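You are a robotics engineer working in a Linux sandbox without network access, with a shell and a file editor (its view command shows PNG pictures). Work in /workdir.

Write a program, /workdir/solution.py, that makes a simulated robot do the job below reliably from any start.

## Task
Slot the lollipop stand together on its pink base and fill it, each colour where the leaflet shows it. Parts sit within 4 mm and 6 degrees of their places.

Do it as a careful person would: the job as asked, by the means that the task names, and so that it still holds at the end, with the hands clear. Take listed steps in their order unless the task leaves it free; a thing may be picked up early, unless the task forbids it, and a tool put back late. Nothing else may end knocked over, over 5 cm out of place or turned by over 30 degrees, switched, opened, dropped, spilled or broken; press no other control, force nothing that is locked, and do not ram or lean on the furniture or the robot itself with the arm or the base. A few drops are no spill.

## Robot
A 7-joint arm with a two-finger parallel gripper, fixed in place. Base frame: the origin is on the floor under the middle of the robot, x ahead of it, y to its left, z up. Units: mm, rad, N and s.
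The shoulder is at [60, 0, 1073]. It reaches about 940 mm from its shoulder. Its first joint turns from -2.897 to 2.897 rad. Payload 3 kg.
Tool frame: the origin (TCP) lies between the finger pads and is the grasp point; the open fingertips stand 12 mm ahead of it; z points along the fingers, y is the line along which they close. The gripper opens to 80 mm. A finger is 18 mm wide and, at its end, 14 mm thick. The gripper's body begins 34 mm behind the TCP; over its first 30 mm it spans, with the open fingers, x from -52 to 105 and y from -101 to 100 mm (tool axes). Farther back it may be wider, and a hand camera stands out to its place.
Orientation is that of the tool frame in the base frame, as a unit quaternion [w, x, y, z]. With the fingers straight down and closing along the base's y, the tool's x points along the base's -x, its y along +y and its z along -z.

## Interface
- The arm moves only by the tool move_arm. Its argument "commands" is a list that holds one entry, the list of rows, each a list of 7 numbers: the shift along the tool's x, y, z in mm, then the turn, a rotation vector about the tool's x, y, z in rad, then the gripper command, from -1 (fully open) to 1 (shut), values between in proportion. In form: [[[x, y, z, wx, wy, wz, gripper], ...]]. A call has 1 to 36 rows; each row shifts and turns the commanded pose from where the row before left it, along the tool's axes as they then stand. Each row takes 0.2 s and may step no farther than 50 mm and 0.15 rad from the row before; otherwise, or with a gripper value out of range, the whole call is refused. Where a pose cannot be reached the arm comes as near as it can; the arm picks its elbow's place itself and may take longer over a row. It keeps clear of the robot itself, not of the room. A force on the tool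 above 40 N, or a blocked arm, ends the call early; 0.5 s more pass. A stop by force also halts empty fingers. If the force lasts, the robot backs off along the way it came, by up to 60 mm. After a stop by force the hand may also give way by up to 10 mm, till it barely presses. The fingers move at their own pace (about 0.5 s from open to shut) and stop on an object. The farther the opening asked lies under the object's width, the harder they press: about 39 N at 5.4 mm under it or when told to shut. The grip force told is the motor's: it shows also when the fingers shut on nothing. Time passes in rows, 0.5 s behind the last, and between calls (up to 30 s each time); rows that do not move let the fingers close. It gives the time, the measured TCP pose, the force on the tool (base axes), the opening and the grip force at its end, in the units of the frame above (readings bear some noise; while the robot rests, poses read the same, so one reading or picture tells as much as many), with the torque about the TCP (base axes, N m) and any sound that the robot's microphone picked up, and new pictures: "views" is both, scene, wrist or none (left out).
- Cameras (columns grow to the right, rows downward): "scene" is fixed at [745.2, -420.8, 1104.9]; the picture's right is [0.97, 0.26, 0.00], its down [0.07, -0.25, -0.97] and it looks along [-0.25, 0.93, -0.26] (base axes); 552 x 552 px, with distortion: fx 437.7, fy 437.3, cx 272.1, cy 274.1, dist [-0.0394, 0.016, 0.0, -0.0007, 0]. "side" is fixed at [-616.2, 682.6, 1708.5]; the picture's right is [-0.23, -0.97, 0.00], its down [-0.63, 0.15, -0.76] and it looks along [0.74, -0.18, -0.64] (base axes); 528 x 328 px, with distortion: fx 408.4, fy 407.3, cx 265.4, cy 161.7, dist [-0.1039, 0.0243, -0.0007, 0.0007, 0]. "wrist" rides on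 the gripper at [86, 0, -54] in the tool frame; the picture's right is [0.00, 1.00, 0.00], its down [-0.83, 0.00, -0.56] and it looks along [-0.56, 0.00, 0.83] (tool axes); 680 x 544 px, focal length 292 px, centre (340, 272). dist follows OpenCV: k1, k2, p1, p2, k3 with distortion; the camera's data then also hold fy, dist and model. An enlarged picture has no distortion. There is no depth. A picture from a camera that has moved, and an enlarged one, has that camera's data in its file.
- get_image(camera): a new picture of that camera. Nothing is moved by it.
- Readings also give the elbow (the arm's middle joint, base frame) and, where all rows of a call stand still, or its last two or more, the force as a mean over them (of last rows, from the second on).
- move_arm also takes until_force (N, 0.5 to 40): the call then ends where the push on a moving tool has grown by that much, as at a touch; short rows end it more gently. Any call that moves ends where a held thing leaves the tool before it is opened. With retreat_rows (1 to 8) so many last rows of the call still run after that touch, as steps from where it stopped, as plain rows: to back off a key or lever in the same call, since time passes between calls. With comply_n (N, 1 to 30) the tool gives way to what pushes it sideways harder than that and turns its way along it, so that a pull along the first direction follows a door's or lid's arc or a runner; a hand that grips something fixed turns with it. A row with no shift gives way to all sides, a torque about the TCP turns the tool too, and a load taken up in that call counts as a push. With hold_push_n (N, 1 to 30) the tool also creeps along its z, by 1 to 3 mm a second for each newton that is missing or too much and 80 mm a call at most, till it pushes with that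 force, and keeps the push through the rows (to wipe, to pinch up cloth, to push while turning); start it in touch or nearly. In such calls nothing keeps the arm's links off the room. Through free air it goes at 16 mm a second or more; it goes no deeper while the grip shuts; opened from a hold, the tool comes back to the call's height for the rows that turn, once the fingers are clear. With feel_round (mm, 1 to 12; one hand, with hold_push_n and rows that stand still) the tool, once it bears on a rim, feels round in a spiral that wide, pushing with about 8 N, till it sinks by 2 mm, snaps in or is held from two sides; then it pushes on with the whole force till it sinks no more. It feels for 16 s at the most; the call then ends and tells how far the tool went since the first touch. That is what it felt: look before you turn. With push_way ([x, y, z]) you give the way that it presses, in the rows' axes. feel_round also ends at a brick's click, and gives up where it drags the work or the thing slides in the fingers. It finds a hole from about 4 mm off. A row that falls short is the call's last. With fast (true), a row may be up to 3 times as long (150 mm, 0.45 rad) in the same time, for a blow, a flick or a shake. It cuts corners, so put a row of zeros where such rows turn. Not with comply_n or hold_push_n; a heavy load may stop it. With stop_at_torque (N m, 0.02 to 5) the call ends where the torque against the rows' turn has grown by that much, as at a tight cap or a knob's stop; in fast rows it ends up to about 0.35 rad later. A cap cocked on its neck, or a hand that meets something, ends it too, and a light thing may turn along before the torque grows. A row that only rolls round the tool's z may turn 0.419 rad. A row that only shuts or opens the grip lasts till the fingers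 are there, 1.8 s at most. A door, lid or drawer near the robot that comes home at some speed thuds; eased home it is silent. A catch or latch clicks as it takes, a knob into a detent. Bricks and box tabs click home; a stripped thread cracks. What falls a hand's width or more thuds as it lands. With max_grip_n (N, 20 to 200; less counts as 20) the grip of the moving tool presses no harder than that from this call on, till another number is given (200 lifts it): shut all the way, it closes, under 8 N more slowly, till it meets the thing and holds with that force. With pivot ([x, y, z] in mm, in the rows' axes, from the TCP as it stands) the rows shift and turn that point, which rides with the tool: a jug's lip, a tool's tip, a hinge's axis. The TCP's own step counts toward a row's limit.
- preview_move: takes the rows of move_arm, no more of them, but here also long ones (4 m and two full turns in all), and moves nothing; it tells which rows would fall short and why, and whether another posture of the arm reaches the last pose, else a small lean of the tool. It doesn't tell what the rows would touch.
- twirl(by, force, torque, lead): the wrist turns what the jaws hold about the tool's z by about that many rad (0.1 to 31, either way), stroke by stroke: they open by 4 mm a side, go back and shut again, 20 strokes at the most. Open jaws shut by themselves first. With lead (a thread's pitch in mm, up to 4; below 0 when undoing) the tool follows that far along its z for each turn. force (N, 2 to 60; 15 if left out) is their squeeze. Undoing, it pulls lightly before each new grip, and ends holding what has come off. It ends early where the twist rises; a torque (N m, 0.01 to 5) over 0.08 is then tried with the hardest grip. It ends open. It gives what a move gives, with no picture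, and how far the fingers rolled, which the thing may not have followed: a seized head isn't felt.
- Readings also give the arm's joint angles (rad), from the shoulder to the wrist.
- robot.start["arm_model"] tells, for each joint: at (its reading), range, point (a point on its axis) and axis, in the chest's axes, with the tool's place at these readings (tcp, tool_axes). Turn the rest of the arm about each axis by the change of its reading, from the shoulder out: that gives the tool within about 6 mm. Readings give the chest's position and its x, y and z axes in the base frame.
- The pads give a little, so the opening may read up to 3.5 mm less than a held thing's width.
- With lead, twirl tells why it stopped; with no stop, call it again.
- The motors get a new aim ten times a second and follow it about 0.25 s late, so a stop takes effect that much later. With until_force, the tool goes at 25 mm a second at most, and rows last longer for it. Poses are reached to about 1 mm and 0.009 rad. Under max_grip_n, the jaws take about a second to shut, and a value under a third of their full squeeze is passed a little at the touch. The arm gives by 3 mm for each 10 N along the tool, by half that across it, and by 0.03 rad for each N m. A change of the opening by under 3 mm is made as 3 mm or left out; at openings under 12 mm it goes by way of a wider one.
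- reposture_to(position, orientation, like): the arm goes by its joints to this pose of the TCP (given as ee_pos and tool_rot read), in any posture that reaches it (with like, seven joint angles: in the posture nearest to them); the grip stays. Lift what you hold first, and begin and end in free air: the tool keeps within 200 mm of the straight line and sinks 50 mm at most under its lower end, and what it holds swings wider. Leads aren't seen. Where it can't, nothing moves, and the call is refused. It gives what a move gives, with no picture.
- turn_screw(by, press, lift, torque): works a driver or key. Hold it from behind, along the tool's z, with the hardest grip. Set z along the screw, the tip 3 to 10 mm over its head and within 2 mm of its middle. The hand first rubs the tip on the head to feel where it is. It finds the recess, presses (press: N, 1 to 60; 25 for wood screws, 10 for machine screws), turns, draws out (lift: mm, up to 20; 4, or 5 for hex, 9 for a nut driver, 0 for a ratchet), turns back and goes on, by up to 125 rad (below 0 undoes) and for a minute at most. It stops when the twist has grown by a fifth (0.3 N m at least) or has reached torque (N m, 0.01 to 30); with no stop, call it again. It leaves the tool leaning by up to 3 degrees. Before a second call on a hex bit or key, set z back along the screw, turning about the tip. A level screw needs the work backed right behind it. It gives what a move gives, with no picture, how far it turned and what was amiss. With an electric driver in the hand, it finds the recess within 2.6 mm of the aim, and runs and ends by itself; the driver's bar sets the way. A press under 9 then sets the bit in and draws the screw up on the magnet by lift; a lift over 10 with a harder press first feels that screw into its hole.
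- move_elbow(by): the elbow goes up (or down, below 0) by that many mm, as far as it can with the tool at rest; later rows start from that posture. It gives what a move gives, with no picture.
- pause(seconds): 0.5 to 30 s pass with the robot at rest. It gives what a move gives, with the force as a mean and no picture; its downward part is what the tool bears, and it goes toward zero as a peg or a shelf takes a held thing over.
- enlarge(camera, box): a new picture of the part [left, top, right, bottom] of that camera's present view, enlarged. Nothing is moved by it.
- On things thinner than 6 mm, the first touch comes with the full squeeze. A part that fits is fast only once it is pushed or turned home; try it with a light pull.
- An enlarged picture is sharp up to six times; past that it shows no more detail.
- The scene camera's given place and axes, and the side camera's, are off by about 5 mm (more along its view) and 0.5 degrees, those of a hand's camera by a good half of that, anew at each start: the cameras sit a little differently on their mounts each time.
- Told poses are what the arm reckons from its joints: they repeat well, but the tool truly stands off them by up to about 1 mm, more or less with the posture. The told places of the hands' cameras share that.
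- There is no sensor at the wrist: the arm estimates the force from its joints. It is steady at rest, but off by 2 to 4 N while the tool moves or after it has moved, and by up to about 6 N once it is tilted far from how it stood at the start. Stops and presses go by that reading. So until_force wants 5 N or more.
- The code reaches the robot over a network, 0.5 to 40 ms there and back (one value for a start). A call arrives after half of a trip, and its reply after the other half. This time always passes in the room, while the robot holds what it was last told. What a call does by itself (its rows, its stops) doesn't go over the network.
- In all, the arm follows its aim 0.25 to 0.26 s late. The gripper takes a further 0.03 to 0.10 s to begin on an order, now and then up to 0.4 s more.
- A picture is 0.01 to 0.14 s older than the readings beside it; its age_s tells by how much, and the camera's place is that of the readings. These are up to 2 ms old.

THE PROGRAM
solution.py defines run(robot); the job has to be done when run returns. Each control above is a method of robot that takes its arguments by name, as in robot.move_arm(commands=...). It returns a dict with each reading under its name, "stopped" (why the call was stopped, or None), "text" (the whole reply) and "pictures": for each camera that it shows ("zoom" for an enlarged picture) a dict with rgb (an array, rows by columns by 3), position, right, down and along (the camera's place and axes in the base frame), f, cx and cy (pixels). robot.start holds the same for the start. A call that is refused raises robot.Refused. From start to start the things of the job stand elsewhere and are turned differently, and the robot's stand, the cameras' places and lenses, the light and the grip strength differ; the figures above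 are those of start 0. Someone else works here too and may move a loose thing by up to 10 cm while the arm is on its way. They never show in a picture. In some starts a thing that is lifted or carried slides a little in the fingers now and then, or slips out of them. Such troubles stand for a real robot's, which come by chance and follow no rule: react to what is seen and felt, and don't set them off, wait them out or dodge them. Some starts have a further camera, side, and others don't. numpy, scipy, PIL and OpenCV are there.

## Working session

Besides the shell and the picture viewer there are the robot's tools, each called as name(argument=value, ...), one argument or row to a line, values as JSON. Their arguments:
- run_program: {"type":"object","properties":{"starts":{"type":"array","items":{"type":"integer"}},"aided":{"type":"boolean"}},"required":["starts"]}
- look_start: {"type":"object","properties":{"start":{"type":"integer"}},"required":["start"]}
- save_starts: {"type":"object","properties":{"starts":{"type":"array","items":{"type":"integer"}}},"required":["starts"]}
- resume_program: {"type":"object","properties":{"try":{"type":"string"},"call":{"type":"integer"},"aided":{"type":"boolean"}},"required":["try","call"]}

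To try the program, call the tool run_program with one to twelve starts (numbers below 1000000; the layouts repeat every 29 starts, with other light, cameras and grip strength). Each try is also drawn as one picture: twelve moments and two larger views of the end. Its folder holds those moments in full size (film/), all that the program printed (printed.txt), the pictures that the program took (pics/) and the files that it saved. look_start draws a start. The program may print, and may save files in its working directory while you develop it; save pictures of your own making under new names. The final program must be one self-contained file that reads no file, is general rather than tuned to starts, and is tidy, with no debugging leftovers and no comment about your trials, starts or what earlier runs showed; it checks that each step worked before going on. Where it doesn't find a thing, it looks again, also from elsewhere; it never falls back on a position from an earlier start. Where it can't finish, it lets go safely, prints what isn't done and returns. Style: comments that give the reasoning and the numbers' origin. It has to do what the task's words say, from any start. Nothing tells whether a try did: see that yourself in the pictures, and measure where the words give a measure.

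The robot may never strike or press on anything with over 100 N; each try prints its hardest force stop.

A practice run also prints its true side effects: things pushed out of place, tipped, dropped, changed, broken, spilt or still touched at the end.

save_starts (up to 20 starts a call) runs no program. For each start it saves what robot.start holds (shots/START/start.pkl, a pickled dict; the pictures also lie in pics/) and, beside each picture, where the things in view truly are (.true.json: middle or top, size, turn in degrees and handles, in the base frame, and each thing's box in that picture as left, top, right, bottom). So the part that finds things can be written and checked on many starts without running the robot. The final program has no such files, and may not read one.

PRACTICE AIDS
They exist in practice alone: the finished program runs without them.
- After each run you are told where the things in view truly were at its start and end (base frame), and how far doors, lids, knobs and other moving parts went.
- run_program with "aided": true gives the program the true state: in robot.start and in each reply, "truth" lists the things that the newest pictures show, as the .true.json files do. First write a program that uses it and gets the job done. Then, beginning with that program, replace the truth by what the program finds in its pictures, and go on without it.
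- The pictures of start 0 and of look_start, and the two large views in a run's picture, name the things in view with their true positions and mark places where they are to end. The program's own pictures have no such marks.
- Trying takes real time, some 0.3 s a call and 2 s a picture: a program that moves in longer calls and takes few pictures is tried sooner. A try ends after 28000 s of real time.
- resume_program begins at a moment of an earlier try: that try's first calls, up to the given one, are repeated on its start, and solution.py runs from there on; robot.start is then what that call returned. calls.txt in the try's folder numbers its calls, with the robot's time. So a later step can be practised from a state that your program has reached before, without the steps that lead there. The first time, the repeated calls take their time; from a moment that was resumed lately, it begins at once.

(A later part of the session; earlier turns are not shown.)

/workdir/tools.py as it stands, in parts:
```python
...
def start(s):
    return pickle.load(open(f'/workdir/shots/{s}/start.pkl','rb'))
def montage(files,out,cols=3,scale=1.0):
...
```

```bash
cd /workdir; cat src/c_shapes.py src/d_vision.py
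```

```text
# ---------------------------------------------------------------------------------------------------------------------
# The kit. Sizes are measured in enlarged pictures of the parts. Each part's origin is the middle of its underside, with
# x along its length; a lollipop's is the middle of its ball, with the stick pointing down.
# ---------------------------------------------------------------------------------------------------------------------

BASE_HEIGHT, SLOT_X, SLOT_DEPTH = 24.0, 92.0, 14.0
SIDE_HEIGHT, POST_X, POST_WIDTH, FORK_X, FORK_FLOOR = 175.0, 48.5, 33.0, 48.0, 150.0
SEATS = ((6.0, 85.0), (-42.0, 40.0))  # middle and height of a side's back and front seat for a rail
LIP_HEIGHT = 10.0
RAIL_WIDTH, RAIL_HEIGHT, RAIL_NOTCH, HOLE_XS, HOLE_DEPTH = 30.0, 22.0, 5.0, (-56.0, 0.0, 56.0), 18.0
CARD_HEIGHT, CARD_THICKNESS, CARD_NOTCH = 92.0, 3.0, 12.0
BALL_RADIUS, STICK_RADIUS, STICK_START, STICK_END = 13.9, 2.05, 23.0, 77.5
GROOVE_YS, GROOVE_FLOOR, HOLDER_HEIGHT = (-44.0, 0.0, 44.0), 6.0, 26.0
SHEET_LEAN = np.arccos(265 / 297)  # an A3 sheet whose top stands 265 mm high
SHEET = turn(-SHEET_LEAN * X)  # the sheet in the leaflet's frame: x to the reader's right, z up the page
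FLAVOURS = ("red", "yellow", "green")


def edge(start, end, normal_a, normal_b):
    """Samples of a convex edge: rows of place, direction and the normals of the two faces that meet in it."""
    start, end = np.array(start, float), np.array(end, float)
    count = int(max(2, 2.5 * np.sqrt(norm(end - start))))  # short edges get more than their share: they fix the ends
    places = start + np.outer((np.arange(count) + 1) / (count + 1), end - start)
    return np.hstack([places, np.tile(np.r_[unit(end - start), normal_a, normal_b], (count, 1))])


def prism(outline, thickness):
    """Edges of a panel in the xz plane, from its outline taken anticlockwise."""
    corners = np.insert(np.array(outline, float), 1, 0, axis=1)
    half, edges = thickness / 2 * Y, []
    for before, here, after in zip(np.roll(corners, 1, 0), corners, np.roll(corners, -1, 0)):
        behind, ahead = np.cross(Y, unit(here - before)), np.cross(Y, unit(after - here))
        edges += [edge(here + s * half, after + s * half, ahead, s * Y) for s in (1, -1)]
        if behind @ (after - here) < 0:
            edges.append(edge(here - half, here + half, behind, ahead))
    return np.vstack(edges)


def slab(length, width, height):
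    return prism([(-length / 2, 0), (length / 2, 0), (length / 2, height), (-length / 2, height)], width)


def notched(height, half_notch, depth):
    """Outline of a part, 216 mm long, whose two notches go over the sides."""
    notch = [(-half_notch, 0), (-half_notch, depth), (half_notch, depth), (half_notch, 0)]
    return [(-108, 0), *[(at + x, z) for at in (-SLOT_X, SLOT_X) for x, z in notch],
            (108, 0), (108, height), (-108, height)]


def rim(corners, lean):
    """Edges round an opening, taken anticlockwise from above, whose wall leans out by that much from upright."""
    return np.vstack([edge(a, b, Z, np.cos(lean) * np.cross(Z, unit(b - a)) + np.sin(lean) * Z)
                      for a, b in zip(corners, np.roll(corners, -1, 0))])


class Shape:
    """What a kind of thing looks like (colour, edges) and what room it takes (boxes, balls)."""

    def __init__(self, name, colour, boxes, edges=None):
        self.name, self.colour, self.boxes, self.edges = name, colour, boxes, edges
        self.balls = balls_in(boxes, 8)

    def outline(self, eye):
        """Places, directions and outward normals of the edges that face the eye; creases have no outward normal."""
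        places, directions, a, b = np.split(self.edges, 4, axis=1)
        sees_a, sees_b = (((eye - places) * normal).sum(1) > 0 for normal in (a, b))
        shown = (sees_a | sees_b) & ~hidden(places, eye, self.boxes, grow=-1.3)
        return places[shown], directions[shown], ((a + b) * (sees_a ^ sees_b)[:, None])[shown]


class Lollipop(Shape):
    def __init__(self, colour):
        super().__init__(colour + " lollipop", colour, [
            box(0, 0, 0, 0, 0, 0, BALL_RADIUS), box(0, 0, 0, 0, -18, -18, 7),
            box(0, 0, 0, 0, STICK_RADIUS - STICK_END, -STICK_START, STICK_RADIUS)])
        self.balls = balls_in(self.boxes, 3)

    def outline(self, eye):
        """The limbs of the ball (short of the wrapper's neck) and of the stick, and the stick's rounded end."""
        across = unit(np.cross(Z, eye))
        around = np.arange(0, 360, 9)[:, None] * DEG
        lean = BALL_RADIUS / norm(eye)
        ring = np.cos(around) * across + np.sin(around) * np.cross(unit(eye), across)
        normals = np.sqrt(max(0, 1 - lean ** 2)) * ring + lean * unit(eye)
        rows = [np.r_[BALL_RADIUS * n, unit(np.cross(n, eye)), n] for n in normals if n[2] > -0.35]
        rows += [np.r_[s * STICK_RADIUS * across - down * Z, Z, s * across]
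                 for s in (1, -1) for down in np.linspace(STICK_START + 4, STICK_END - 4, 16)]
        end = (STICK_RADIUS - STICK_END) * Z
        beyond = -unit(np.cross(eye - end, across))
        for angle in np.linspace(-0.6, 0.6, 7):
            n = np.cos(angle) * beyond + np.sin(angle) * across
            rows.append(np.r_[end + STICK_RADIUS * n, unit(np.cross(n, eye - end)), n])
        places, directions, normals = np.split(np.array(rows), 3, axis=1)
        rays = unit(eye - places)
        behind_ball = (norm(np.cross(places, rays), axis=1) < BALL_RADIUS + 1) & ((places * rays).sum(1) < -5)
        return places[~behind_ball], directions[~behind_ball], normals[~behind_ball]


BASE = Shape("base", "pink", [box(-118, 118, -78, 78, 0, BASE_HEIGHT)], np.vstack(
    [slab(236, 156, BASE_HEIGHT)]
    + [rim(np.array([[3.4, -65.5, 0], [3.4, 65.5, 0], [-3.4, 65.5, 0], [-3.4, -65.5, 0]]) + [x, 0, BASE_HEIGHT - 0.8], 0)
       for x in (-SLOT_X, SLOT_X)]))  # the dark of a slot begins below its chamfer
SIDE = Shape("side", "wood", [
    box(-65, 65, -3, 3, 0, 40), box(-65, -57.5, -3, 3, 30, 50), box(-26.5, -10, -3, 3, 30, 50),
    box(-18, 65, -3, 3, 30, 85), box(-18, -9.5, -3, 3, 75, 95), box(21.5, 40, -3, 3, 75, 95),
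    box(32, 65, -3, 3, 75, 150), box(32, 46, -3, 3, 140, 175), box(50, 65, -3, 3, 140, 175)], prism([
        (-65, 0), (65, 0), (65, 175), (51.7, 175), (50, 172), (50, 150), (46, 150), (46, 172), (44.3, 175), (32, 175),
        (32, 95), (23, 95), (21.5, 92.5), (21.5, 85), (-9.5, 85), (-9.5, 92.5), (-11, 95), (-18, 95), (-18, 50),
        (-25, 50), (-26.5, 47.5), (-26.5, 40), (-57.5, 40), (-57.5, 47.5), (-59, 50), (-65, 50)], 6))
RAIL = Shape("rail", "white", [box(-108, 108, -15, 15, 0, RAIL_HEIGHT)], np.vstack(
    [prism(notched(RAIL_HEIGHT, 3.5, RAIL_NOTCH), RAIL_WIDTH)]
    + [rim(np.array([3.9 * level(a) + [x, 0, RAIL_HEIGHT] for a in np.arange(0, 360, 30) * DEG]), 45 * DEG)
       for x in HOLE_XS]))
CARD = Shape("card", "blue", [box(-108, 108, -1.5, 1.5, 0, CARD_HEIGHT)],
             prism(notched(CARD_HEIGHT, 3.7, CARD_NOTCH), CARD_THICKNESS))
HOLDER = Shape("panel holder", "wood", [box(-115, 115, -62, 62, 0, HOLDER_HEIGHT)], slab(230, 124, HOLDER_HEIGHT))
BLOCK = Shape("drilled block", "wood", [box(-90, 90, -55, 55, 0, 28)], slab(180, 110, 28))
LEAFLET = Shape("leaflet", "white", moved(SHEET, [box(-210, 210, 0, 4, 0, 297)]),
                (slab(420, 1, 297).reshape(-1, 3) @ SHEET[:3, :3].T).reshape(-1, 12))
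LOLLIPOPS = {colour: Lollipop(colour) for colour in FLAVOURS}


class Thing:
    """One thing on the table, in the hand or in the stand."""

    def __init__(self, shape, pose):
        self.shape, self.pose = shape, pose

    @property
    def boxes(self):
        return moved(self.pose, self.shape.boxes)

    @property
    def middle(self):
        return carry(self.pose, self.shape.balls[:, :3].mean(0))


def boxes_of(things, but=()):
    return [b for thing in things if thing not in but for b in thing.boxes]


# ---------------------------------------------------------------------------------------------------------------------
# Pictures, and fitting shapes to them
# ---------------------------------------------------------------------------------------------------------------------

# Middle and half width of the hue (degrees), least and greatest saturation and least brightness, under white light.
COLOURS = {"pink": (338, 12, 0.40, 1.1, 0.10), "red": (359, 11, 0.50, 1.1, 0.10), "yellow": (53, 12, 0.52, 1.1, 0.15),
           "green": (120, 35, 0.33, 1.1, 0.06), "wood": (31, 14, 0.27, 0.80, 0.10), "blue": (207, 16, 0.55, 1.1, 0.10),
           "table": (210, 25, 0.13, 0.50, 0.10), "white": (0, 200, -0.1, 0.17, 0.50)}


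def ramp(value, width):
    return np.clip(0.5 + value / width, 0, 1)


def likeness(rgb, colour):
    """How well each pixel fits a colour's name, from 0 to 1."""
    hue, saturation, value = cv2.split(cv2.cvtColor(rgb, cv2.COLOR_RGB2HSV))
    middle, half, least, most, dimmest = COLOURS[colour]
    return (ramp(half - np.abs((hue - middle + 180) % 360 - 180), 6) * ramp(saturation - least, 0.08)
            * ramp(most - saturation, 0.08) * ramp(value - dimmest, 0.5 * dimmest))


class Camera:
    """What has to be learnt of a camera at each start: its colour cast, and how it sits off its told place."""

    def __init__(self):
        self.gains, self.offset = np.ones(3, np.float32), np.eye(4)


class View:
    """A picture without distortion, with the boxes (hand, held part) that stood before the camera."""

    def __init__(self, picture, camera, screens=()):
        self.camera, self.screens, self.raw = camera, list(screens), picture["rgb"]
        self.told = shift(picture["position"])
        self.told[:3, :3] = Rotation.from_matrix(np.c_[picture["right"], picture["down"], picture["along"]]).as_matrix()
        self.focal = picture["f"]
        self.centre = np.array([picture["cx"], picture["cy"]]) - 0.5  # from the picture's corner to array indices
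        self.rgb = cv2.GaussianBlur(self.raw * (camera.gains / np.float32(255)), (0, 0), 0.7)

    @property
    def pose(self):
        return self.told @ self.camera.offset

    def pixels_of(self, ahead):
        """Pixels of points that are given in the camera's frame."""
        return self.centre + self.focal * ahead[..., :2] / np.maximum(ahead[..., 2:], 1e-3)

    def project(self, points):
        return self.pixels_of(carry(inv(self.pose), points))

    def at_height(self, pixel, height):
        ray = self.pose[:3, :3] @ np.r_[(pixel - self.centre) / self.focal, 1]
        return self.pose[:3, 3] + np.multiply.outer((height - self.pose[2, 3]) / min(ray[2], -1e-3), ray)

    def shows(self, points, screens=()):
        pixels = self.project(points)
        shown = np.all((pixels > 3) & (pixels < np.array(self.rgb.shape[1::-1]) - 4), axis=-1)
        shown[shown] = ~hidden(points[shown], self.pose[:3, 3], self.screens, grow=1.5)
        shown[shown] = ~hidden(points[shown], self.pose[:3, 3], screens, grow=-0.3)
        return shown

    def sample(self, pixels):
        pixels = np.clip(pixels, -9, 9999).astype(np.float32)
        return cv2.remap(self.rgb, pixels[..., 0], pixels[..., 1], cv2.INTER_LINEAR, borderMode=cv2.BORDER_REPLICATE)


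class Sighting:
    """The steps in colour that one view shows near the expected edges of one thing."""
    CHOICES = 5

    def __init__(self, view, shape, pose, screens):
        self.view, self.shape = view, shape
        places, directions, outward = shape.outline(carry(inv(pose), view.pose[:3, 3]))
        pixels = view.project(carry(pose, places))
        along = view.project(carry(pose, places + 0.1 * directions)) - pixels
        scale = view.focal / norm(carry(pose, places) - view.pose[:3, 3], axis=1)
        keep = view.shows(carry(pose, places), screens) & (norm(along, axis=1) > 0.01 * scale)  # not seen end on
        self.places, self.pixels, self.along = places[keep], pixels[keep], unit(along[keep])
        self.normals = self.along[:, ::-1] * [1, -1]
        out = ((view.project(carry(pose, self.places + 0.1 * outward[keep])) - self.pixels) * self.normals).sum(1)
        self.normals[out < 0] *= -1
        self.on_outline = outward[keep].any(1)

    def search(self, reach):
        """Notes, for each edge sample, the strongest few steps within its reach (pixels) across the edge."""
        offsets = np.arange(-np.ceil(reach.max()) - 3, np.ceil(reach.max()) + 3.1, 0.5)
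        lines = self.pixels[:, None] + offsets[:, None] * self.normals[:, None]
        profile = sum(self.view.sample(lines + aside * self.along[:, None]) for aside in (-1, 0, 1)) / 3
        own = likeness(profile, self.shape.colour)
        if isinstance(self.shape, Lollipop):  # stick and print are white
            own = np.maximum(own * (self.places[:, 2:] > -STICK_START), likeness(1.5 * profile, "white"))
        inside, outside = own[:, :-8], own[:, 8:]
        step = norm(profile[:, 3:] - profile[:, :-3], axis=2)
        step = (step[:, 1:] + step[:, :-1]) / 2
        before, here, after = step[:, 1:-3], step[:, 2:-2], step[:, 3:-1]
        # A sharpening camera rings beside a strong step, so weak neighbours of one do not count.
        peak = (here > before) & (here >= after) & (here > 0.3 * cv2.dilate(here, np.ones((1, 13), np.uint8)))
        peak &= np.abs(offsets[4:-4]) <= reach[:, None]
        contrast = here / (0.15 + profile[:, 4:-4].max(2))
        strength = peak * contrast ** 2 / (contrast ** 2 + 0.06 ** 2)
        strength *= np.where(self.on_outline[:, None], 0.3 + 0.3 * inside + 0.4 * inside * (1 - outside), 0.6)
        places = offsets[4:-4] + 0.25 * (after - before) / np.maximum(2 * here - before - after, 1e-6) * peak
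        best = np.argsort(-strength, axis=1)[:, :self.CHOICES]
        self.steps, self.strengths, self.coloured = (np.take_along_axis(a, best, 1) for a in (places, strength, inside))

    def offsets(self, camera_from_thing):
        return ((self.view.pixels_of(carry(camera_from_thing, self.places)) - self.pixels) * self.normals).sum(1)


class Fit:
    """Finds the values, in units of their spread, at which the expected edges lie best on the seen ones.

    arrange(values) gives the pose of each of the shapes, and may also set the camera's offset. support is the share
    of the expected edges that were seen, for the direction of motion in which that share is least: a rail that has
    slid along itself fails by its ends. colour is the share of the seen outline with the right colour inside.
    """

    def __init__(self, shapes, views, arrange, count, screens=()):
        self.values, self.support, self.colour, self.samples = np.zeros(count), 0.0, 0.0, 0
        self.covariance = np.eye(count)
        for widest, starts in ((60, 40), (5, 1), (2.5, 1)):
            poses = arrange(self.values)
            sightings = []
            for index, view in itertools.product(range(len(shapes)), views):
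                others = [b for k, shape in enumerate(shapes) if k != index for b in moved(poses[k], shape.boxes)]
                sighting = Sighting(view, shapes[index], poses[index], [*screens, *others])
                if len(sighting.places):
                    sightings.append((index, sighting))
            self.samples = sum(len(s.places) for _, s in sightings)
            if self.samples < 15:
                self.support = 0.0
                break
            slopes = self.slopes(sightings, arrange)
            for (_, sighting), slope in zip(sightings, slopes):
                sighting.search(np.clip(2.5 * norm(slope, axis=1) + 2, 0, widest))
            self.settle([s for _, s in sightings], np.vstack(slopes), starts, widest)
        self.poses = arrange(self.values)

    def slopes(self, sightings, arrange):
        """How far each edge sample moves across its edge for a unit of each value."""
        columns = []
        for nudge in np.eye(len(self.values)) * 0.01:
            poses = arrange(self.values + nudge)
            columns.append([s.offsets(inv(s.view.pose) @ poses[index]) / 0.01 for index, s in sightings])
        return [np.stack(of_sighting, 1) for of_sighting in zip(*columns)]

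    def settle(self, sightings, slopes, starts, widest):
        """From several starts at once: share each sample among its steps, solve, and narrow the sharing."""
        steps, strengths, coloured, on_outline = (np.concatenate([getattr(s, name) for s in sightings])
                                                  for name in ("steps", "strengths", "coloured", "on_outline"))
        identity = np.eye(len(self.values))
        changes = np.random.default_rng(0).normal(size=(starts, len(identity))) * (np.arange(starts) > 0)[:, None]
        alike = max(1, len(steps) / 60)  # neighbouring samples err alike, so they count as about 60 in all
        first = np.clip(0.5 * np.median(norm(slopes, axis=1)), 1, widest / 3)
        for width in np.r_[np.geomspace(first, 0.6, 9), 0.6, 0.6]:
            errors = steps - (changes @ slopes.T)[:, :, None]
            pull = strengths * np.exp(-0.5 * (errors / width) ** 2)
            share = pull / (pull.sum(2, keepdims=True) + 0.15) / (alike * width ** 2)
            normal = (slopes.T * share.sum(2)[:, None, :]) @ slopes + identity
            wanted = (share * errors).sum(2) @ slopes - (self.values + changes)
            changes = changes + np.linalg.solve(normal, wanted[..., None])[..., 0]
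        best = np.argmax(pull.max(2).sum(1) / alike - 0.15 * ((self.values + changes) ** 2).sum(1))
        self.values, self.covariance = self.values + changes[best], inv(normal[best])
        matched = (np.abs(errors[best]) < 1.3) & (strengths > 0.12)
        seen, due = matched.any(1), matched.any(1) | on_outline  # a crease may be lit so evenly that it does not show
        told, possible = (slopes[k].T @ slopes[k] + 4 * alike * identity for k in (seen, due))
        self.support = min(np.linalg.eigvals(inv(possible) @ told).real.min(), seen.sum() / max(due.sum(), 1))
        self.colour = (coloured * matched).max(1)[on_outline].sum() / max((seen & on_outline).sum(), 1)

    @property
    def pose(self):
        return self.poses[0]

    @property
    def good(self):
        return self.support > 0.42 and self.colour > 0.3


def fit_things(things, views, shifts, turns, screens=(), frame=None):
    """Fits things as one body that may be off by about shifts (mm) and turns (rad) along and about a frame's axes."""
    frame = shift(things[0].middle) if frame is None else frame
    spread = np.r_[np.broadcast_to(shifts, 3), np.broadcast_to(turns, 3)]
    local = [inv(frame) @ thing.pose for thing in things]

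    def arrange(values):
        change = frame @ shift((values * spread)[:3]) @ turn((values * spread)[3:])
        return [change @ pose for pose in local]

    return Fit([thing.shape for thing in things], views, arrange, 6, screens)


def calibrate(camera, base, views):
    """Fits the base and the camera's offset (told as about 3 mm and 0.3 degrees) to views from all round."""
    spread = np.array([6, 6, 6, 0.002, 0.002, 0.04, 3, 3, 4, 0.006, 0.006, 0.006])

    def arrange(values):
        place, lean, offset, twist = np.split(values * spread, 4)
        camera.offset = shift(offset) @ turn(twist)
        return [base.pose @ shift(place) @ turn(lean)]

    return Fit([BASE], views, arrange, 12)
```

```bash
cd /workdir; cat src/e_finding.py; cat dev/t_survey.py; cat solution.py
```

```text
# ---------------------------------------------------------------------------------------------------------------------
# Finding things whose places are not known
# ---------------------------------------------------------------------------------------------------------------------

def blobs(view, colour, closing=3):
    """Area, middle and box of each patch of a colour, the largest first."""
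    mask = (likeness(view.rgb, colour) > 0.5).astype(np.uint8)
    mask = cv2.morphologyEx(mask, cv2.MORPH_CLOSE, cv2.getStructuringElement(cv2.MORPH_ELLIPSE, (closing, closing)))
    count, _, stats, middles = cv2.connectedComponentsWithStats(mask)
    return sorted(((stats[k, 4], middles[k], stats[k, :4]) for k in range(1, count)), key=lambda blob: -blob[0])


def base_rays(views):
    """Eye and direction towards the base, for each view that shows a large pink patch whole."""
    rays = []
    for view in views:
        for area, middle, (left, top, width, height) in blobs(view, "pink", 7)[:1]:
            if area > 2500 and min(left, top) > 0 and left + width < view.rgb.shape[1]:
                eye = view.pose[:3, 3]
                rays.append((eye, unit(view.at_height(middle, eye[2] - 100) - eye)))
    return rays


def meeting_point(rays):
    across = [np.eye(3) - np.outer(direction, direction) for _, direction in rays]
    return np.linalg.solve(sum(across), sum(a @ eye for a, (eye, _) in zip(across, rays)))


class Plan:
    """The views' colours laid on a level plane. What lies in that plane is sharp, and all else smears."""
    CELL = 4.0

    def __init__(self, views, middle, half_size, height):
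        ticks = np.arange(-half_size, half_size + 1, self.CELL)
        self.points = np.stack([*np.meshgrid(ticks + middle[0], ticks + middle[1]),
                                np.full((len(ticks),) * 2, float(height))], -1)
        self.layers = [(view.sample(view.project(self.points)), view.shows(self.points)) for view in views]

    def of(self, colour):
        return (sum(likeness(rgb, colour) * shown for rgb, shown in self.layers)
                / np.maximum(sum(shown for _, shown in self.layers), 1)).astype(np.float32)

    def table_outline(self):
        count, labels, stats, _ = cv2.connectedComponentsWithStats(
            cv2.morphologyEx((self.of("table") > 0.6).astype(np.uint8), cv2.MORPH_OPEN, np.ones((5, 5), np.uint8)))
        large = [k for k in range(1, count) if stats[k, 4] > 0.05 * stats[1:, 4].max()]
        return cv2.convexHull(self.points[np.isin(labels, large)][:, :2].astype(np.float32))

    def matches(self, colours, footprint, surround, full_turn=False):
        """Level poses, the best first, at which the footprint has the colours and the rest of the surround is table."""
        evidence = sum(self.of(colour) for colour in colours) - self.of("table")
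        radius = int(norm(surround, axis=1).max() / self.CELL) + 1
        angles = np.arange(0, 360 if full_turn else 180, 4) * DEG
        scores = []
        for angle in angles:
            inner, outer = (cv2.fillPoly(np.zeros((2 * radius + 1,) * 2, np.float32), [np.int32(
                16 * (np.dot(polygon, about(2, angle)[:2, :2].T) / self.CELL + radius))], 1.0, shift=4)
                for polygon in (footprint, surround))
            ring = outer * (1 - inner)
            scores.append(cv2.filter2D(evidence, -1, 0.6 * inner / inner.sum() - 0.4 * ring / ring.sum()))
        best, which = np.max(scores, 0), np.argmax(scores, 0)
        peaks = np.argwhere((best == cv2.dilate(best, np.ones((9, 9), np.uint8))) & (best > 0.33))
        return [shift(self.points[i, j]) @ turn(angles[which[i, j]] * Z)
                for i, j in sorted(peaks, key=lambda peak: -best[tuple(peak)])[:8]]


def rectangle(length, width, ahead=0.0):
    return np.array([[1, 1], [-1, 1], [-1, -1], [1, -1]]) * [length / 2, width / 2] + [0, ahead]


class Scene:
    """All that is known to be on the table."""

    def __init__(self, table_height, table_outline):
        self.table_height, self.table_outline, self.things = table_height, table_outline, []

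    def all(self, shape):
        return [thing for thing in self.things if thing.shape is shape]

    def from_edge(self, point):
        """How far inside the table's outline a point lies."""
        return cv2.pointPolygonTest(self.table_outline, (float(point[0]), float(point[1])), True)

    def taken(self, thing):
        """Whether something known already fills the place where this thing is thought to be."""
        centres = carry(thing.pose, thing.shape.balls[:, :3])[:, None]
        if isinstance(thing.shape, Lollipop):
            return room_round(centres[:1], np.zeros(1), boxes_of(self.things))[0] < 6
        return np.mean(room_round(centres, np.zeros(1), boxes_of(self.things)) < 2) > 0.35

    def add_best(self, shape, guesses, views, shifts, turns, count):
        """Fits the shape from each guess, and adds the best fits until there are count things of this shape."""
        fits = [fit_things([Thing(shape, guess)], views, shifts, turns, boxes_of(self.things))
                for guess in guesses if self.from_edge(guess[:3, 3]) > -30 and not self.taken(Thing(shape, guess))]
        for fit in sorted(fits, key=lambda fit: -fit.support - 0.3 * fit.colour):
            if fit.good and len(self.all(shape)) < count and not self.taken(Thing(shape, fit.pose)):
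                self.things.append(Thing(shape, fit.pose))

    def plan(self, views, height):
        low, high = self.table_outline.min(0)[0], self.table_outline.max(0)[0]
        return Plan(views, (low + high) / 2, (high - low).max() / 2, self.table_height + height)

    def find_slabs(self, shape, colours, views, count):
        """Things that stand flat on the table and are oblong from above."""
        if len(self.all(shape)) < count:
            length, width, height = 2 * shape.boxes[0][1]
            tops = self.plan(views, height).matches(colours, rectangle(length, width),
                                                    rectangle(length + 40, width + 40))
            self.add_best(shape, [top @ shift(-height * Z) for top in tops], views, (6, 6, 0.5),
                          (0.003, 0.003, 0.05), count)

    def find_leaflet(self, views):
        """Only the sheet's foot lies in the table's plane: it is a white band with the table before it."""
        if not self.all(LEAFLET):
            feet = self.plan(views, 0).matches(["white"], rectangle(420, 30, 15), rectangle(480, 50, -5), True)
            self.add_best(LEAFLET, feet[:3], views, (10, 10, 1), (0.015, 0.015, 0.04), 1)

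    def find_racked(self, shape, views, count):
        """Panels in the holder: slides the shape along each groove, either way round, to where its colour is."""
        for holder in self.all(HOLDER) if len(self.all(shape)) < count else []:
            inside = shape.balls[shape.balls[:, 2] > 25, :3]
            high = shape.edges[(shape.edges[:, 2] > 45) & (shape.edges[:, 10] > 0.5)]
            outside = (high[:, :3] + 10 * high[:, 6:9]) * [1, 0, 1]
            guesses = []
            for groove in GROOVE_YS:
                poses = [holder.pose @ shift(x, groove, GROOVE_FLOOR) @ turn(angle * Z)
                         for x in range(-70, 71, 4) for angle in ((0, np.pi) if shape is SIDE else (0,))]
                within, beyond = (colour_share(views, np.array([carry(pose, points) for pose in poses]), shape.colour,
                                               boxes_of(self.all(CARD))) for points in (inside, outside))
                best = np.argmax(within - 0.5 * beyond)
                if within[best] > 0.3:
                    guesses.append(poses[best])
            self.add_best(shape, guesses, views, (3, 3, 1), (0.02, 0.02, 0.02), count)

    def find_lollipops(self, colour, views, count):
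        """Follows the ray through each patch of the colour to the height at which the other views show it too."""
        shape, screens, balls = LOLLIPOPS[colour], boxes_of(self.things), []
        if len(self.all(shape)) >= count:
            return
        rises = np.r_[BALL_RADIUS:190:3]
        spots = np.array([[0, 0, 0]] + [8 * level(angle) for angle in np.arange(0, 360, 45) * DEG])
        for view in views:
            for area, middle, _ in blobs(view, colour, 5)[:12]:
                centres = view.at_height(middle, self.table_height + rises)
                sizes = np.pi * (view.focal * BALL_RADIUS / carry(inv(view.pose), centres)[:, 2]) ** 2
                likely = (area > 0.3 * sizes) & (area < 5 * sizes) & view.shows(centres, screens)
                likely &= room_round(centres[:, None], np.zeros(1), screens) > 8
                if likely.any() and self.from_edge(centres[likely][-1]) > -150:
                    share = colour_share(views, centres[:, None] + spots, colour, screens) * likely - rises / 1500
                    if share.max() > 0.3:
                        balls.append((share.max(), centres[np.argmax(share)]))
        centres = []
        for _, centre in sorted(balls, key=lambda ball: -ball[0]):
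            if all(norm(centre - other) > 15 for other in centres) and self.from_edge(centre) > -30:
                centres.append(centre)
        guesses = [shift(centre) @ swing(-Z, way) for centre in centres[:6] for way in self.stick_ways(centre, views)]
        self.add_best(shape, guesses, views, 3, 0.1, count)

    def stick_ways(self, centre, views):
        """The likeliest directions of a ball's stick: those of a white line that is brighter than its two flanks."""
        ways = np.array([np.cos(dip) * level(angle) - np.sin(dip) * Z for dip in np.arange(-21, 91, 6) * DEG
                         for angle in np.arange(0, 360, 3 / max(np.cos(dip), 0.05)) * DEG])
        ways = ways[centre[2] + STICK_END * ways[:, 2] > self.table_height - 12]
        points = centre + ways[:, None] * np.linspace(STICK_START + 4, STICK_END - 4, 10)[:, None]
        total, seen = np.zeros(len(ways)), np.zeros(len(ways))
        for view in views:
            pixels, shown = view.project(points), view.shows(points, boxes_of(self.things))
            flank = unit(pixels[:, -1:] - pixels[:, :1])[..., ::-1] * [1, -1] * (
                7 * view.focal / norm(centre - view.pose[:3, 3]))
            white = [view.sample(pixels + aside * flank).min(2) for aside in (-1, -0.25, 0, 0.25, 1)]
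            ridge = np.max(white[1:4], 0) - np.maximum(white[0], white[4])
            total, seen = total + (np.clip(ridge, -0.02, 0.15) * shown).sum(1), seen + shown.sum(1)
        scores, chosen = total / (seen + 0.2 * seen.max() + 1), []
        for index in np.argsort(-scores)[:200]:
            if scores[index] > 0.4 * scores.max() and all(ways[index] @ way < np.cos(20 * DEG) for way in chosen):
                chosen.append(ways[index])
        return chosen[:3]

    def find_missing(self, views):
        """Large things come first, since they hide smaller ones and bear prints that look like them."""
        self.find_leaflet(views)
        self.find_slabs(HOLDER, ["wood", "blue"], views, 1)
        self.find_slabs(BLOCK, ["wood"], views, 1)
        self.find_racked(CARD, views, 1)
        self.find_racked(SIDE, views, 2)
        self.find_slabs(RAIL, ["white"], views, 2)
        for colour in FLAVOURS:
            self.find_lollipops(colour, views, 2)


def colour_share(views, points, colour, screens):
    """For each set of points (sets, points, 3), the share of their sightings that have the colour."""
    total, seen = np.zeros(len(points)), np.zeros(len(points))
    for view in views:
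        shown = view.shows(points, screens)
        total += (likeness(view.sample(view.project(points)), colour) * shown).sum(1)
        seen += shown.sum(1)
    return total / np.maximum(seen, 1)


def tool_pose(reading):
    w, x, y, z = reading["tool_rot"]
    pose = shift(reading["ee_pos"])
    pose[:3, :3] = Rotation.from_quat([x, y, z, w]).as_matrix()
    return pose


def white_gains(views, tools):
    """The gains that make the open fingers' white shanks grey."""
    shanks = np.array([[[10, s * (40 + 12 + 0.5 * back), -back] for back in np.arange(10, 20)] for s in (1, -1)])
    white = np.median([view.sample(view.project(carry(tool, shanks))) for view, tool in zip(views, tools)], (0, 1, 2))
    return np.float32(white.mean() / white)


import sys,time;sys.path.insert(0,'/workdir')
from tools import *
M=load('abcde');from sol_mod import *
np.set_printoptions(precision=2,suppress=True,linewidth=200)
ims=[]
_ab=M.fit_things;LOG=[]
def ft(th,*a,**k):
    f=_ab(th,*a,**k);LOG.append((th[0].shape.name,f));return f
M.fit_things=ft
for f in sorted(glob.glob('runs/00*/survey.pkl')):
    S=ld(f);t0=time.time();cam=Camera();tools=[tool_pose(v) for v in S['views']];LOG.clear()
    mk=lambda:[View(v['pictures']['wrist'],cam,moved(T,[PALM]+finger_boxes(80))) for v,T in zip(S['views'],tools)]
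    cam.gains=white_gains(mk(),tools);V=mk()
    c=meeting_point(base_rays(V))
    top=Plan(V,c,200,c[2]).matches(['pink'],rectangle(236,156),rectangle(276,196))[0]
    base=Thing(BASE,top@shift(-24*Z));fit=calibrate(cam,base,V);base.pose=fit.pose;fit=calibrate(cam,base,V);base.pose=fit.pose
    sc=Scene(base.pose[2,3],Plan(V,c,900,base.pose[2,3]).table_outline());sc.things.append(base)
    sc.find_missing(V)
    print(f,cam.gains,c[2].round(),'table',sc.table_height.round(1),cam.offset[:3,3],turn_of(cam.offset)*1e3,'sup %.2f'%fit.support,len(sc.things),'t %.1f'%(time.time()-t0))
    o=''
    for t in sc.things:
        c=carry(t.pose,{'base':[0,0,12],'side':[0,0,87.5],'rail':[0,0,11],'card':[0,0,46],'panel holder':[0,0,13],'drilled block':[0,0,14],'leaflet':[0,96,133]}.get(t.shape.name,[0,0,-31.5]))
        e=[norm(c-x['centre']) for x in S['truth'] if t.shape.name in x['name']]
        ff=[x for n,x in LOG if x.pose is t.pose]
        o+=f" {t.shape.name[:4]} {min(e) if e else -1:.1f}"+(f"({ff[0].support:.2f},{ff[0].colour:.1f})" if ff else '')
    print('  ',o)
    print('   rejected',[(n[:4],round(float(x.support),2),round(float(x.colour),1)) for n,x in LOG if x.support>.3 and not any(t.shape.name==n and apart(t.pose,x.pose)[0]<3 and t.pose[:3,2]@x.pose[:3,2]>.99 for t in sc.things)])
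    ims.append(overlay(M,V[2],sc.things))
montage(ims[:6],'v/m.png',3,.8)
"""Slots the lollipop stand together on its pink base and fills it as the leaflet shows.

The hand camera surveys the table and is calibrated on the base. Every part is then found by fitting its edges to
the pictures, taken with a grip that suits both where it lies and where it goes, measured again in the hand against
the stand, lowered by touch and checked. The order is the leaflet's: sides, rails, card, back row, front row.

Units are mm and rad. A pose is a 4 x 4 matrix, in the base frame unless its name says otherwise.
"""
import itertools

import cv2
import numpy as np
from numpy.linalg import inv, norm
from scipy.spatial.transform import Rotation

X, Y, Z = np.eye(3)
DEG = np.pi / 180


class Stuck(Exception):
    """The job cannot be taken further."""


class Retry(Exception):
    """This attempt at a step failed; look again and make another."""


# ---------------------------------------------------------------------------------------------------------------------
# Geometry
# ---------------------------------------------------------------------------------------------------------------------

def shift(*vector):
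    pose = np.eye(4)
    pose[:3, 3] = np.ravel(vector)
    return pose


def turn(rotation_vector):
    pose = np.eye(4)
    pose[:3, :3] = cv2.Rodrigues(np.array(rotation_vector, float))[0]
    return pose


def turn_of(pose):
    return Rotation.from_matrix(pose[..., :3, :3]).as_rotvec()


def carry(pose, points):
    return np.asarray(points, float) @ pose[:3, :3].T + pose[:3, 3]


def unit(vectors):
    return vectors / np.maximum(norm(vectors, axis=-1, keepdims=True), 1e-9)


def heading(vector):
    return np.arctan2(vector[1], vector[0])


def level(angle):
    return np.array([np.cos(angle), np.sin(angle), 0.0])


def swing(a, b):
    """The least turn that takes direction a to direction b."""
    axis = np.cross(a, b)
    return turn(unit(axis) * np.arctan2(norm(axis), a @ b))


def apart(a, b):
    """Distance and angle between two poses."""
    return norm(a[:3, 3] - b[:3, 3]), norm(turn_of(inv(a) @ b))


def box(x0, x1, y0, y1, z0, z1):
    """A box is the pose of its middle and its half sizes."""
    low, high = np.array([x0, y0, z0], float), np.array([x1, y1, z1], float)
    return shift((low + high) / 2), np.abs(high - low) / 2


def moved(pose, boxes):
    return [(pose @ middle, half) for middle, half in boxes]


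def balls_in(boxes, radius):
    """Rows of x, y, z, radius that fill the boxes, so densely that no panel or stick passes between them."""
    balls = []
    for middle, half in boxes:
        r = min(radius, half.min())
        axes = [np.linspace(r - h, h - r, int(np.ceil(2 * (h - r) / (1.5 * radius))) + 1) for h in half]
        centres = carry(middle, list(itertools.product(*axes)))
        balls.append(np.c_[centres, np.full(len(centres), r)])
    return np.vstack(balls)


def room_round(centres, radii, boxes):
    """Least gap between any ball and any box, for each set of balls in centres (sets, balls, 3)."""
    room = np.full(len(centres), 200.0)
    centres = centres.astype(np.float32)
    flat = centres.reshape(-1, 3)
    low, high = flat.min(0) - radii.max() - 60, flat.max(0) + radii.max() + 60
    for middle, half in boxes:
        extent = np.abs(middle[:3, :3]) @ half
        if np.any(middle[:3, 3] + extent < low) or np.any(middle[:3, 3] - extent > high):
            continue
        into = inv(middle).astype(np.float32)
        beyond = np.maximum(np.abs(into[:3, :3] @ flat.T + into[:3, 3:]) - half.astype(np.float32)[:, None], 0)
        gaps = np.sqrt((beyond * beyond).sum(0)).reshape(centres.shape[:2]) - radii
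        room = np.minimum(room, gaps.min(1))
    return room


def hidden(points, eye, boxes, grow=0.0):
    """Which of the points lie in or behind one of the boxes, as seen from the eye."""
    blocked = np.zeros(len(points), bool)
    for middle, half in boxes:
        into = inv(middle)
        start = carry(into, points).T
        ray = carry(into, eye)[:, None] - start + 1e-9
        a, b = (-(half + grow)[:, None] - start) / ray, ((half + grow)[:, None] - start) / ray
        enter, leave = np.minimum(a, b).max(0), np.maximum(a, b).min(0)
        blocked |= (enter < leave) & (leave > 0) & (enter < 1)
    return blocked


# ---------------------------------------------------------------------------------------------------------------------
# The arm's build
# ---------------------------------------------------------------------------------------------------------------------

DOWN = turn(np.pi * Y)  # fingers down, camera towards the base frame's -x

# The hand in the tool frame, from its data sheet and from enlarged pictures of it.
PALM = box(-19, 19, -102, 104, -127, -34)
BACK_BOX = box(-52, -30, -16, 16, -80, -43)
HAND_BALLS = np.vstack([
    balls_in([PALM], 13), balls_in([BACK_BOX], 6),
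    [[92, 0, -65, 21], [70, 0, -77, 9], [55, 0, -84, 9], [40, 0, -91, 9]],  # camera and stalk
    [[0, 0, -130, 48], [0, 0, -170, 50], [0, 0, -215, 56], [0, -68, -128, 25]]])  # flange and wrist
PAD_MIDDLE = 3.0  # the pads reach from 6 mm behind the TCP to 12 mm ahead of it


def finger_boxes(opening):
    inner = opening / 2
    return [b for s in (1, -1) for b in (box(-9, 9, s * inner, s * (inner + 14), -6, 12),
                                         box(-10, 10, s * (inner + 9), s * (inner + 20), -14, -6),
                                         box(-11, 11, s * (inner + 12), s * (inner + 26), -36, -14))]


def hand_balls(opening):
    fingers = finger_boxes(opening)
    return np.vstack([HAND_BALLS, balls_in(fingers[0::3], 3.5), balls_in(fingers[1::3] + fingers[2::3], 6)])


def about(axis, angles):
    """Rotation matrices about the y (1) or z (2) axis."""
    i, j = (axis + 1) % 3, (axis + 2) % 3
    matrices = np.zeros(np.shape(angles) + (3, 3))
    matrices[..., axis, axis] = 1
    matrices[..., i, i] = matrices[..., j, j] = np.cos(angles)
    matrices[..., j, i] = np.sin(angles)
    matrices[..., i, j] = -np.sin(angles)
    return matrices


class Kinematics:
    """The chain of arm_model with all joints turned to zero: they then turn about z and y in alternation."""
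    AXES = (2, 1, 2, 1, 2, 1, 2)
    UPPER_ARM, FOREARM, WRIST = np.array([82.5, 0, 316]), np.array([-82.5, 0, 384]), np.array([-88.0, 0, 207])
    STRAIGHT_ELBOW = np.arctan2(82.5, 316) + np.arctan2(82.5, 384)

    def __init__(self, start):
        self.shoulder = np.add(start["chest position"], start["arm_model"]["point"][0])
        self.low, self.high = np.array(start["arm_model"]["range"], float).T
        self.low[3] = self.STRAIGHT_ELBOW + 0.1  # a straight arm can no longer correct outwards

    def forward(self, postures):
        """Tool poses, and a point on and the direction of each joint's axis, for rows of joint angles."""
        postures = np.atleast_2d(postures)
        links = {2: self.UPPER_ARM, 3: self.FOREARM, 5: self.WRIST}
        frame, point = np.eye(3), np.tile(self.shoulder, (len(postures), 1))
        points, axes = [], []
        for joint, axis in enumerate(self.AXES):
            frame = frame @ about(axis, postures[:, joint])
            points.append(point)
            axes.append(frame[:, :, axis])
            if joint in links:
                point = point + frame @ links[joint]
        tools = np.tile(np.eye(4), (len(postures), 1, 1))
        tools[:, :3, :3], tools[:, :3, 3] = frame, point
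        return tools, np.stack(points, 1), np.stack(axes, 1)

    def slack(self, postures):
        return np.minimum(postures - self.low, self.high - postures).min(-1)

    def postures(self, tool):
        """All postures that reach a tool pose, in closed form for each of many angles of the last joint."""
        q7 = np.arange(self.low[6], self.high[6], 0.04)
        frame6 = tool[:3, :3] @ about(2, -q7)
        wrist = tool[:3, 3] - frame6 @ self.WRIST - self.shoulder
        upper, fore = norm(self.UPPER_ARM), norm(self.FOREARM)
        bend = ((wrist ** 2).sum(1) - upper ** 2 - fore ** 2) / (2 * upper * fore)
        q4 = self.STRAIGHT_ELBOW + np.arccos(np.clip(bend, -1, 1))
        # The line from shoulder to wrist is known in the forearm's frame and in the hand's: joints 5 and 6 join them.
        line4 = about(1, -q4) @ self.UPPER_ARM + self.FOREARM
        line6 = np.einsum("nji,nj->ni", frame6, wrist)
        share = line4[:, 2] / np.maximum(np.hypot(line6[:, 0], line6[:, 2]), 1e-9)
        keep = np.repeat(np.flatnonzero((np.abs(bend) < 1) & (np.abs(share) < 1)), 2)
        q7, q4, frame6, line4, line6, share = (a[keep] for a in (q7, q4, frame6, line4, line6, share))
        q6 = np.arccos(share) * (-1.0) ** np.arange(len(keep)) - np.arctan2(line6[:, 0], line6[:, 2])
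        line5 = np.einsum("nij,nj->ni", about(1, q6), line6)
        q5 = heading(line4.T) - heading(line5.T)
        frame3 = frame6 @ about(1, -q6) @ about(2, -q5) @ about(1, -q4)
        q1, q2 = heading(frame3[:, :, 2].T), np.arccos(np.clip(frame3[:, 2, 2], -1, 1))
        q3 = np.arctan2(frame3[:, 2, 1], -frame3[:, 2, 0])
        postures = np.vstack([np.c_[q1, q2, q3, q4, q5, q6, q7], np.c_[q1 + np.pi, -q2, q3 + np.pi, q4, q5, q6, q7]])
        postures = (postures - self.low) % (2 * np.pi) + self.low
        return postures[self.slack(postures) > 0.08]

    def jacobians(self, postures):
        """Tool poses, and how they follow the joints; shifts are in units of 300 mm, to weigh about like turns."""
        tools, points, axes = self.forward(postures)
        shifts = np.cross(axes, tools[:, None, :3, 3] - points) / 300
        return tools, np.concatenate([shifts, axes], 2).transpose(0, 2, 1)

    def follow(self, posture, goal):
        """The posture in which a straight move to the goal ends, or None if it runs into a joint's limit."""
        for _ in range(60):
            (tool,), (jacobian,) = self.jacobians(posture)
            error = np.r_[(goal[:3, 3] - tool[:3, 3]) / 300, turn_of(goal @ inv(tool))]
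            if norm(error) < 2e-4:
                return posture
            error *= min(1, 0.08 / norm(error))
            posture = posture + jacobian.T @ np.linalg.solve(jacobian @ jacobian.T + 1e-3 * np.eye(6), error)
            if self.slack(posture) < 0.02:
                break
        return None

    def strain(self, postures):
        """A cost that grows near joint limits, near singular postures and as the elbow sinks or swings back."""
        near_limit = np.maximum(0, 1 - np.minimum(postures - self.low, self.high - postures) / 0.4)
        agility = np.linalg.svd(self.jacobians(postures)[1], compute_uv=False)[:, -1]
        elbow_height = self.forward(postures)[1][:, 3, 2] - self.shoulder[2]
        return (3 * (near_limit ** 2).sum(1) + 6 * np.maximum(0, 1 - agility / 0.2) ** 2
                + (330 - elbow_height) / 300 + 0.25 * postures[:, 2] ** 2)

    def arm_balls(self, postures):
        """Tool poses, and balls round elbow, forearm and wrist, whose motor stands out along joint 6."""
        tools, points, axes = self.forward(postures)
        elbow, wrist = points[:, 3], points[:, 4]
        centres = [elbow, wrist, wrist + 70 * axes[:, 5], wrist - 70 * axes[:, 5]]
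        centres += [wrist - back * axes[:, 4] for back in (90, 180, 270, 360)]
        return tools, np.stack(centres, 1), np.array([105, 62, 60, 60, 85, 75, 70, 70.0])


import pickle
def run(robot):
    K=Kinematics(robot.start);q=np.array(robot.start['joint angles']);out=[]
    base=[t for t in robot.start['truth'] if t['name']=='stand base'][0]
    c=np.array(base['centre']);az=heading(c-K.shoulder)
    poses=[shift(K.shoulder+480*level(az+a*DEG)+47*Z)@turn((az+a*DEG)*Z)@turn(0.1*Y)@DOWN for a in (-50,-25,0,25)]
    for a,t in ((-80,.25),(80,.25),(0,.55)):
        R=turn((az+a*DEG)*Z)@turn(t*Y)@DOWN
        poses.append(shift(K.shoulder+560*level(az)-120*level(az+a*DEG)*(a!=0)+10*Z)@R)
    truth={}
    for T in poses:
        Q=K.postures(T);g=Q[np.argmin(K.strain(Q)+.3*norm(Q-q,axis=1))]
        x=Rotation.from_matrix(T[:3,:3]).as_quat()
        r=robot.reposture_to(position=T[:3,3].tolist(),orientation=[x[3],x[0],x[1],x[2]],like=g.tolist());q=np.array(r['joint angles'])
        p=robot.get_image(camera='wrist')
        out.append(dict(r,pictures=p['pictures']))
        for t in p['truth']: truth[t['name'],tuple(np.round(np.array(t['centre'])/1))]=t
    pickle.dump(dict(start={k:v for k,v in robot.start.items() if k!='pictures'},views=out,truth=list(truth.values())),open('survey.pkl','wb'))
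```

View /workdir/v/m.png

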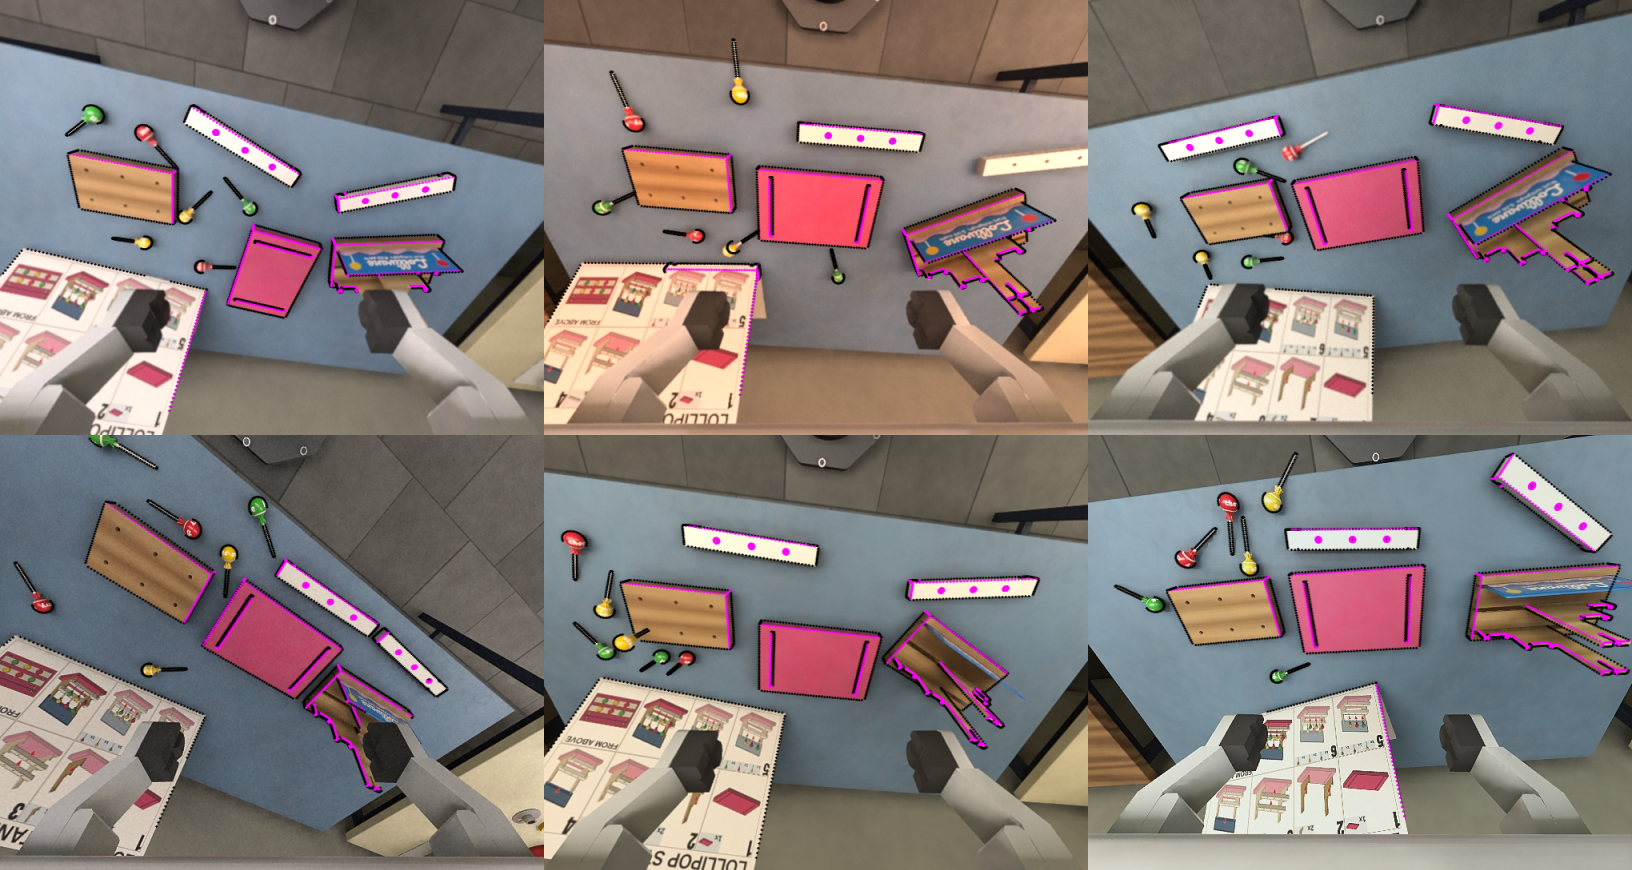

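```bash
cd /workdir; cat dev/ex_base.py; ls runs/007_start5 runs/009_start4 runs/009_start4/pics; python3 -c "
from tools import *
montage(['start0/pics/000_scene.png','start0/pics/000_wrist.png','start0/pics/000_side.png'],'v/s0.png',3)
S=start(0);print({k:(type(v).__name__) for k,v in S.items()});print(S['text'][:1500])"
```

```text
import numpy as np, cv2, pickle, json
from scipy.spatial.transform import Rotation as Rot
np.set_printoptions(precision=3,suppress=True,linewidth=160)
def rotv(v): return Rot.from_rotvec(v).as_matrix()
def Rz(a): return rotv([0,0,a])
def Ry(a): return rotv([0,a,0])
def Rx(a): return rotv([a,0,0])
def q2R(q): return Rot.from_quat([q[1],q[2],q[3],q[0]]).as_matrix()
def R2q(R):
    q=Rot.from_matrix(R).as_quat();return [float(q[3]),float(q[0]),float(q[1]),float(q[2])]
DOWN=np.diag([-1.,1,-1])
CAMP=np.array([86,0,-54.]);
def aim(target,az,pitch,dist):
    "camera looks at target, heading az, pitch from vertical (deg)"
    R=Rz(np.radians(az))@Ry(-np.radians(pitch-34.2))@DOWN
    al=R@np.array([-0.562,0,0.827])
    return np.array(target)-al*dist-R@CAMP,R
class Arm:
    def __init__(s,robot):
        s.r=robot;s.take(robot.start);s.g=-1;s.cp=s.p;s.cR=s.R;s.log=[]
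    def take(s,r):
        s.last=r;s.p=np.array(r['ee_pos']);s.R=q2R(r['tool_rot']);s.q=np.array(r['joint angles']);return r
    def go(s,p,R=None,step=40,turn=0.12,**kw):
        p=np.array(p,float);R=s.cR if R is None else R
        rv=Rot.from_matrix(s.cR.T@R).as_rotvec();d=p-s.cp
        n=int(max(1,np.ceil(np.linalg.norm(d)/step),np.ceil(np.linalg.norm(rv)/turn)))
        rows=[[*map(float,(s.cR@rotv(rv*i/n)).T@d/n),*map(float,rv/n),s.g] for i in range(n)]
        for i in range(0,n,36):
            r=s.take(s.r.move_arm(commands=[rows[i:i+36]],**kw))
            if r['stopped']: break
        s.cp,s.cR=(s.p,s.R) if r['stopped'] else (p,R)
        print('go',p,'err',s.p-p,Rot.from_matrix(s.R@R.T).as_rotvec(),'F',r['force'],r['opening'],r['grip_force'],r['stopped'],r.get('sound'))
        return r
    def grip(s,w):
        s.g=1-w/40;return s.go(s.cp)
    def zoom(s,cam,tag,c=None,half=None,box=None):
        if box is None:
            P=s.r.start['pictures'][cam]
            d=np.array(c)-P['position'];z=d@P['along'];u=P['cx']+P['f']*(d@P['right'])/z;v=P['cy']+P['f']*(d@P['down'])/z;h=half*P['f']/z
            H,W=P['rgb'].shape[:2]
            box=[int(max(0,u-h)),int(max(0,v-h)),int(min(W,u+h)),int(min(H,v+h))]
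        r=s.r.enlarge(camera=cam,box=box);s.save(tag,r['pictures']['zoom'],r)
    def pic(s,tag,cam='wrist'):
        r=s.r.get_image(camera=cam);s.save(tag,r['pictures'][cam],r)
    def save(s,tag,P,r):
        pickle.dump(dict(P,tp=s.p,tR=s.R,q=s.q,truth=r.get('truth')),open(tag+'.pkl','wb'));cv2.imwrite(tag+'.png',P['rgb'][...,::-1])
runs/007_start5:
at_pop.pkl
at_pop.png
calls.txt
card0.pkl
card0.png
card1.pkl
card1.png
film
film.png
held_card.pkl
held_card.png
held_pop.pkl
held_pop.png
held_popz.pkl
held_popz.png
hover_card.pkl
hover_card.png
hover_rail35.pkl
hover_rail35.png
hover_rail80.pkl
hover_rail80.png
hover_side-1.pkl
hover_side-1.png
hover_side1.pkl
hover_side1.png
in_card.pkl
in_card.png
in_rail35.pkl
in_rail35.png
in_rail80.pkl
in_rail80.png
in_side-1.pkl
in_side-1.png
in_side1.pkl
in_side1.png
pics
pre_pop.pkl
pre_pop.png
printed.txt
solution.py
stand.pkl
stand.png

runs/009_start4:
calls.txt
film
film.png
pics
printed.txt
solution.py
survey.pkl

runs/009_start4/pics:
000_scene.json
000_scene.png
000_side.json
000_side.png
000_wrist.json
000_wrist.png
002_wrist.json
002_wrist.png
004_wrist.json
004_wrist.png
006_wrist.json
006_wrist.png
009_wrist.json
009_wrist.png
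011_wrist.json
011_wrist.png
014_wrist.json
014_wrist.png
016_wrist.json
016_wrist.png
{'stopped': 'NoneType', 'text': 'str', 'time_s': 'float', 'ee_pos': 'list', 'tool_rot': 'list', 'force': 'list', 'ft_torque': 'list', 'opening': 'float', 'grip_force': 'float', 'joint angles': 'list', 'elbow': 'list', 'chest position': 'list', 'chest axes': 'list', 'pictures': 'dict', 'arm_model': 'dict'}
time_s: 0.0
ee_pos: [431.6, 114.3, 1044.7]
tool_rot: [0.0, 0.001, 1.0, 0.001]
force: [0.0, 0.0, 0.0]
ft_torque: [0.0, 0.0, 0.0]
opening: 80.0
grip_force: 0.0
joint angles: [0.272, -0.457, 0.024, 2.608, 0.016, 0.991, 0.288]
elbow: [-4.0, -15.9, 1393.1]
chest position: [-0.1, 0.0, 1072.9]
chest axes: [[1.0, 0.0, 0.0], [0.0, 1.0, 0.0], [0.0, 0.0, 1.0]]
```

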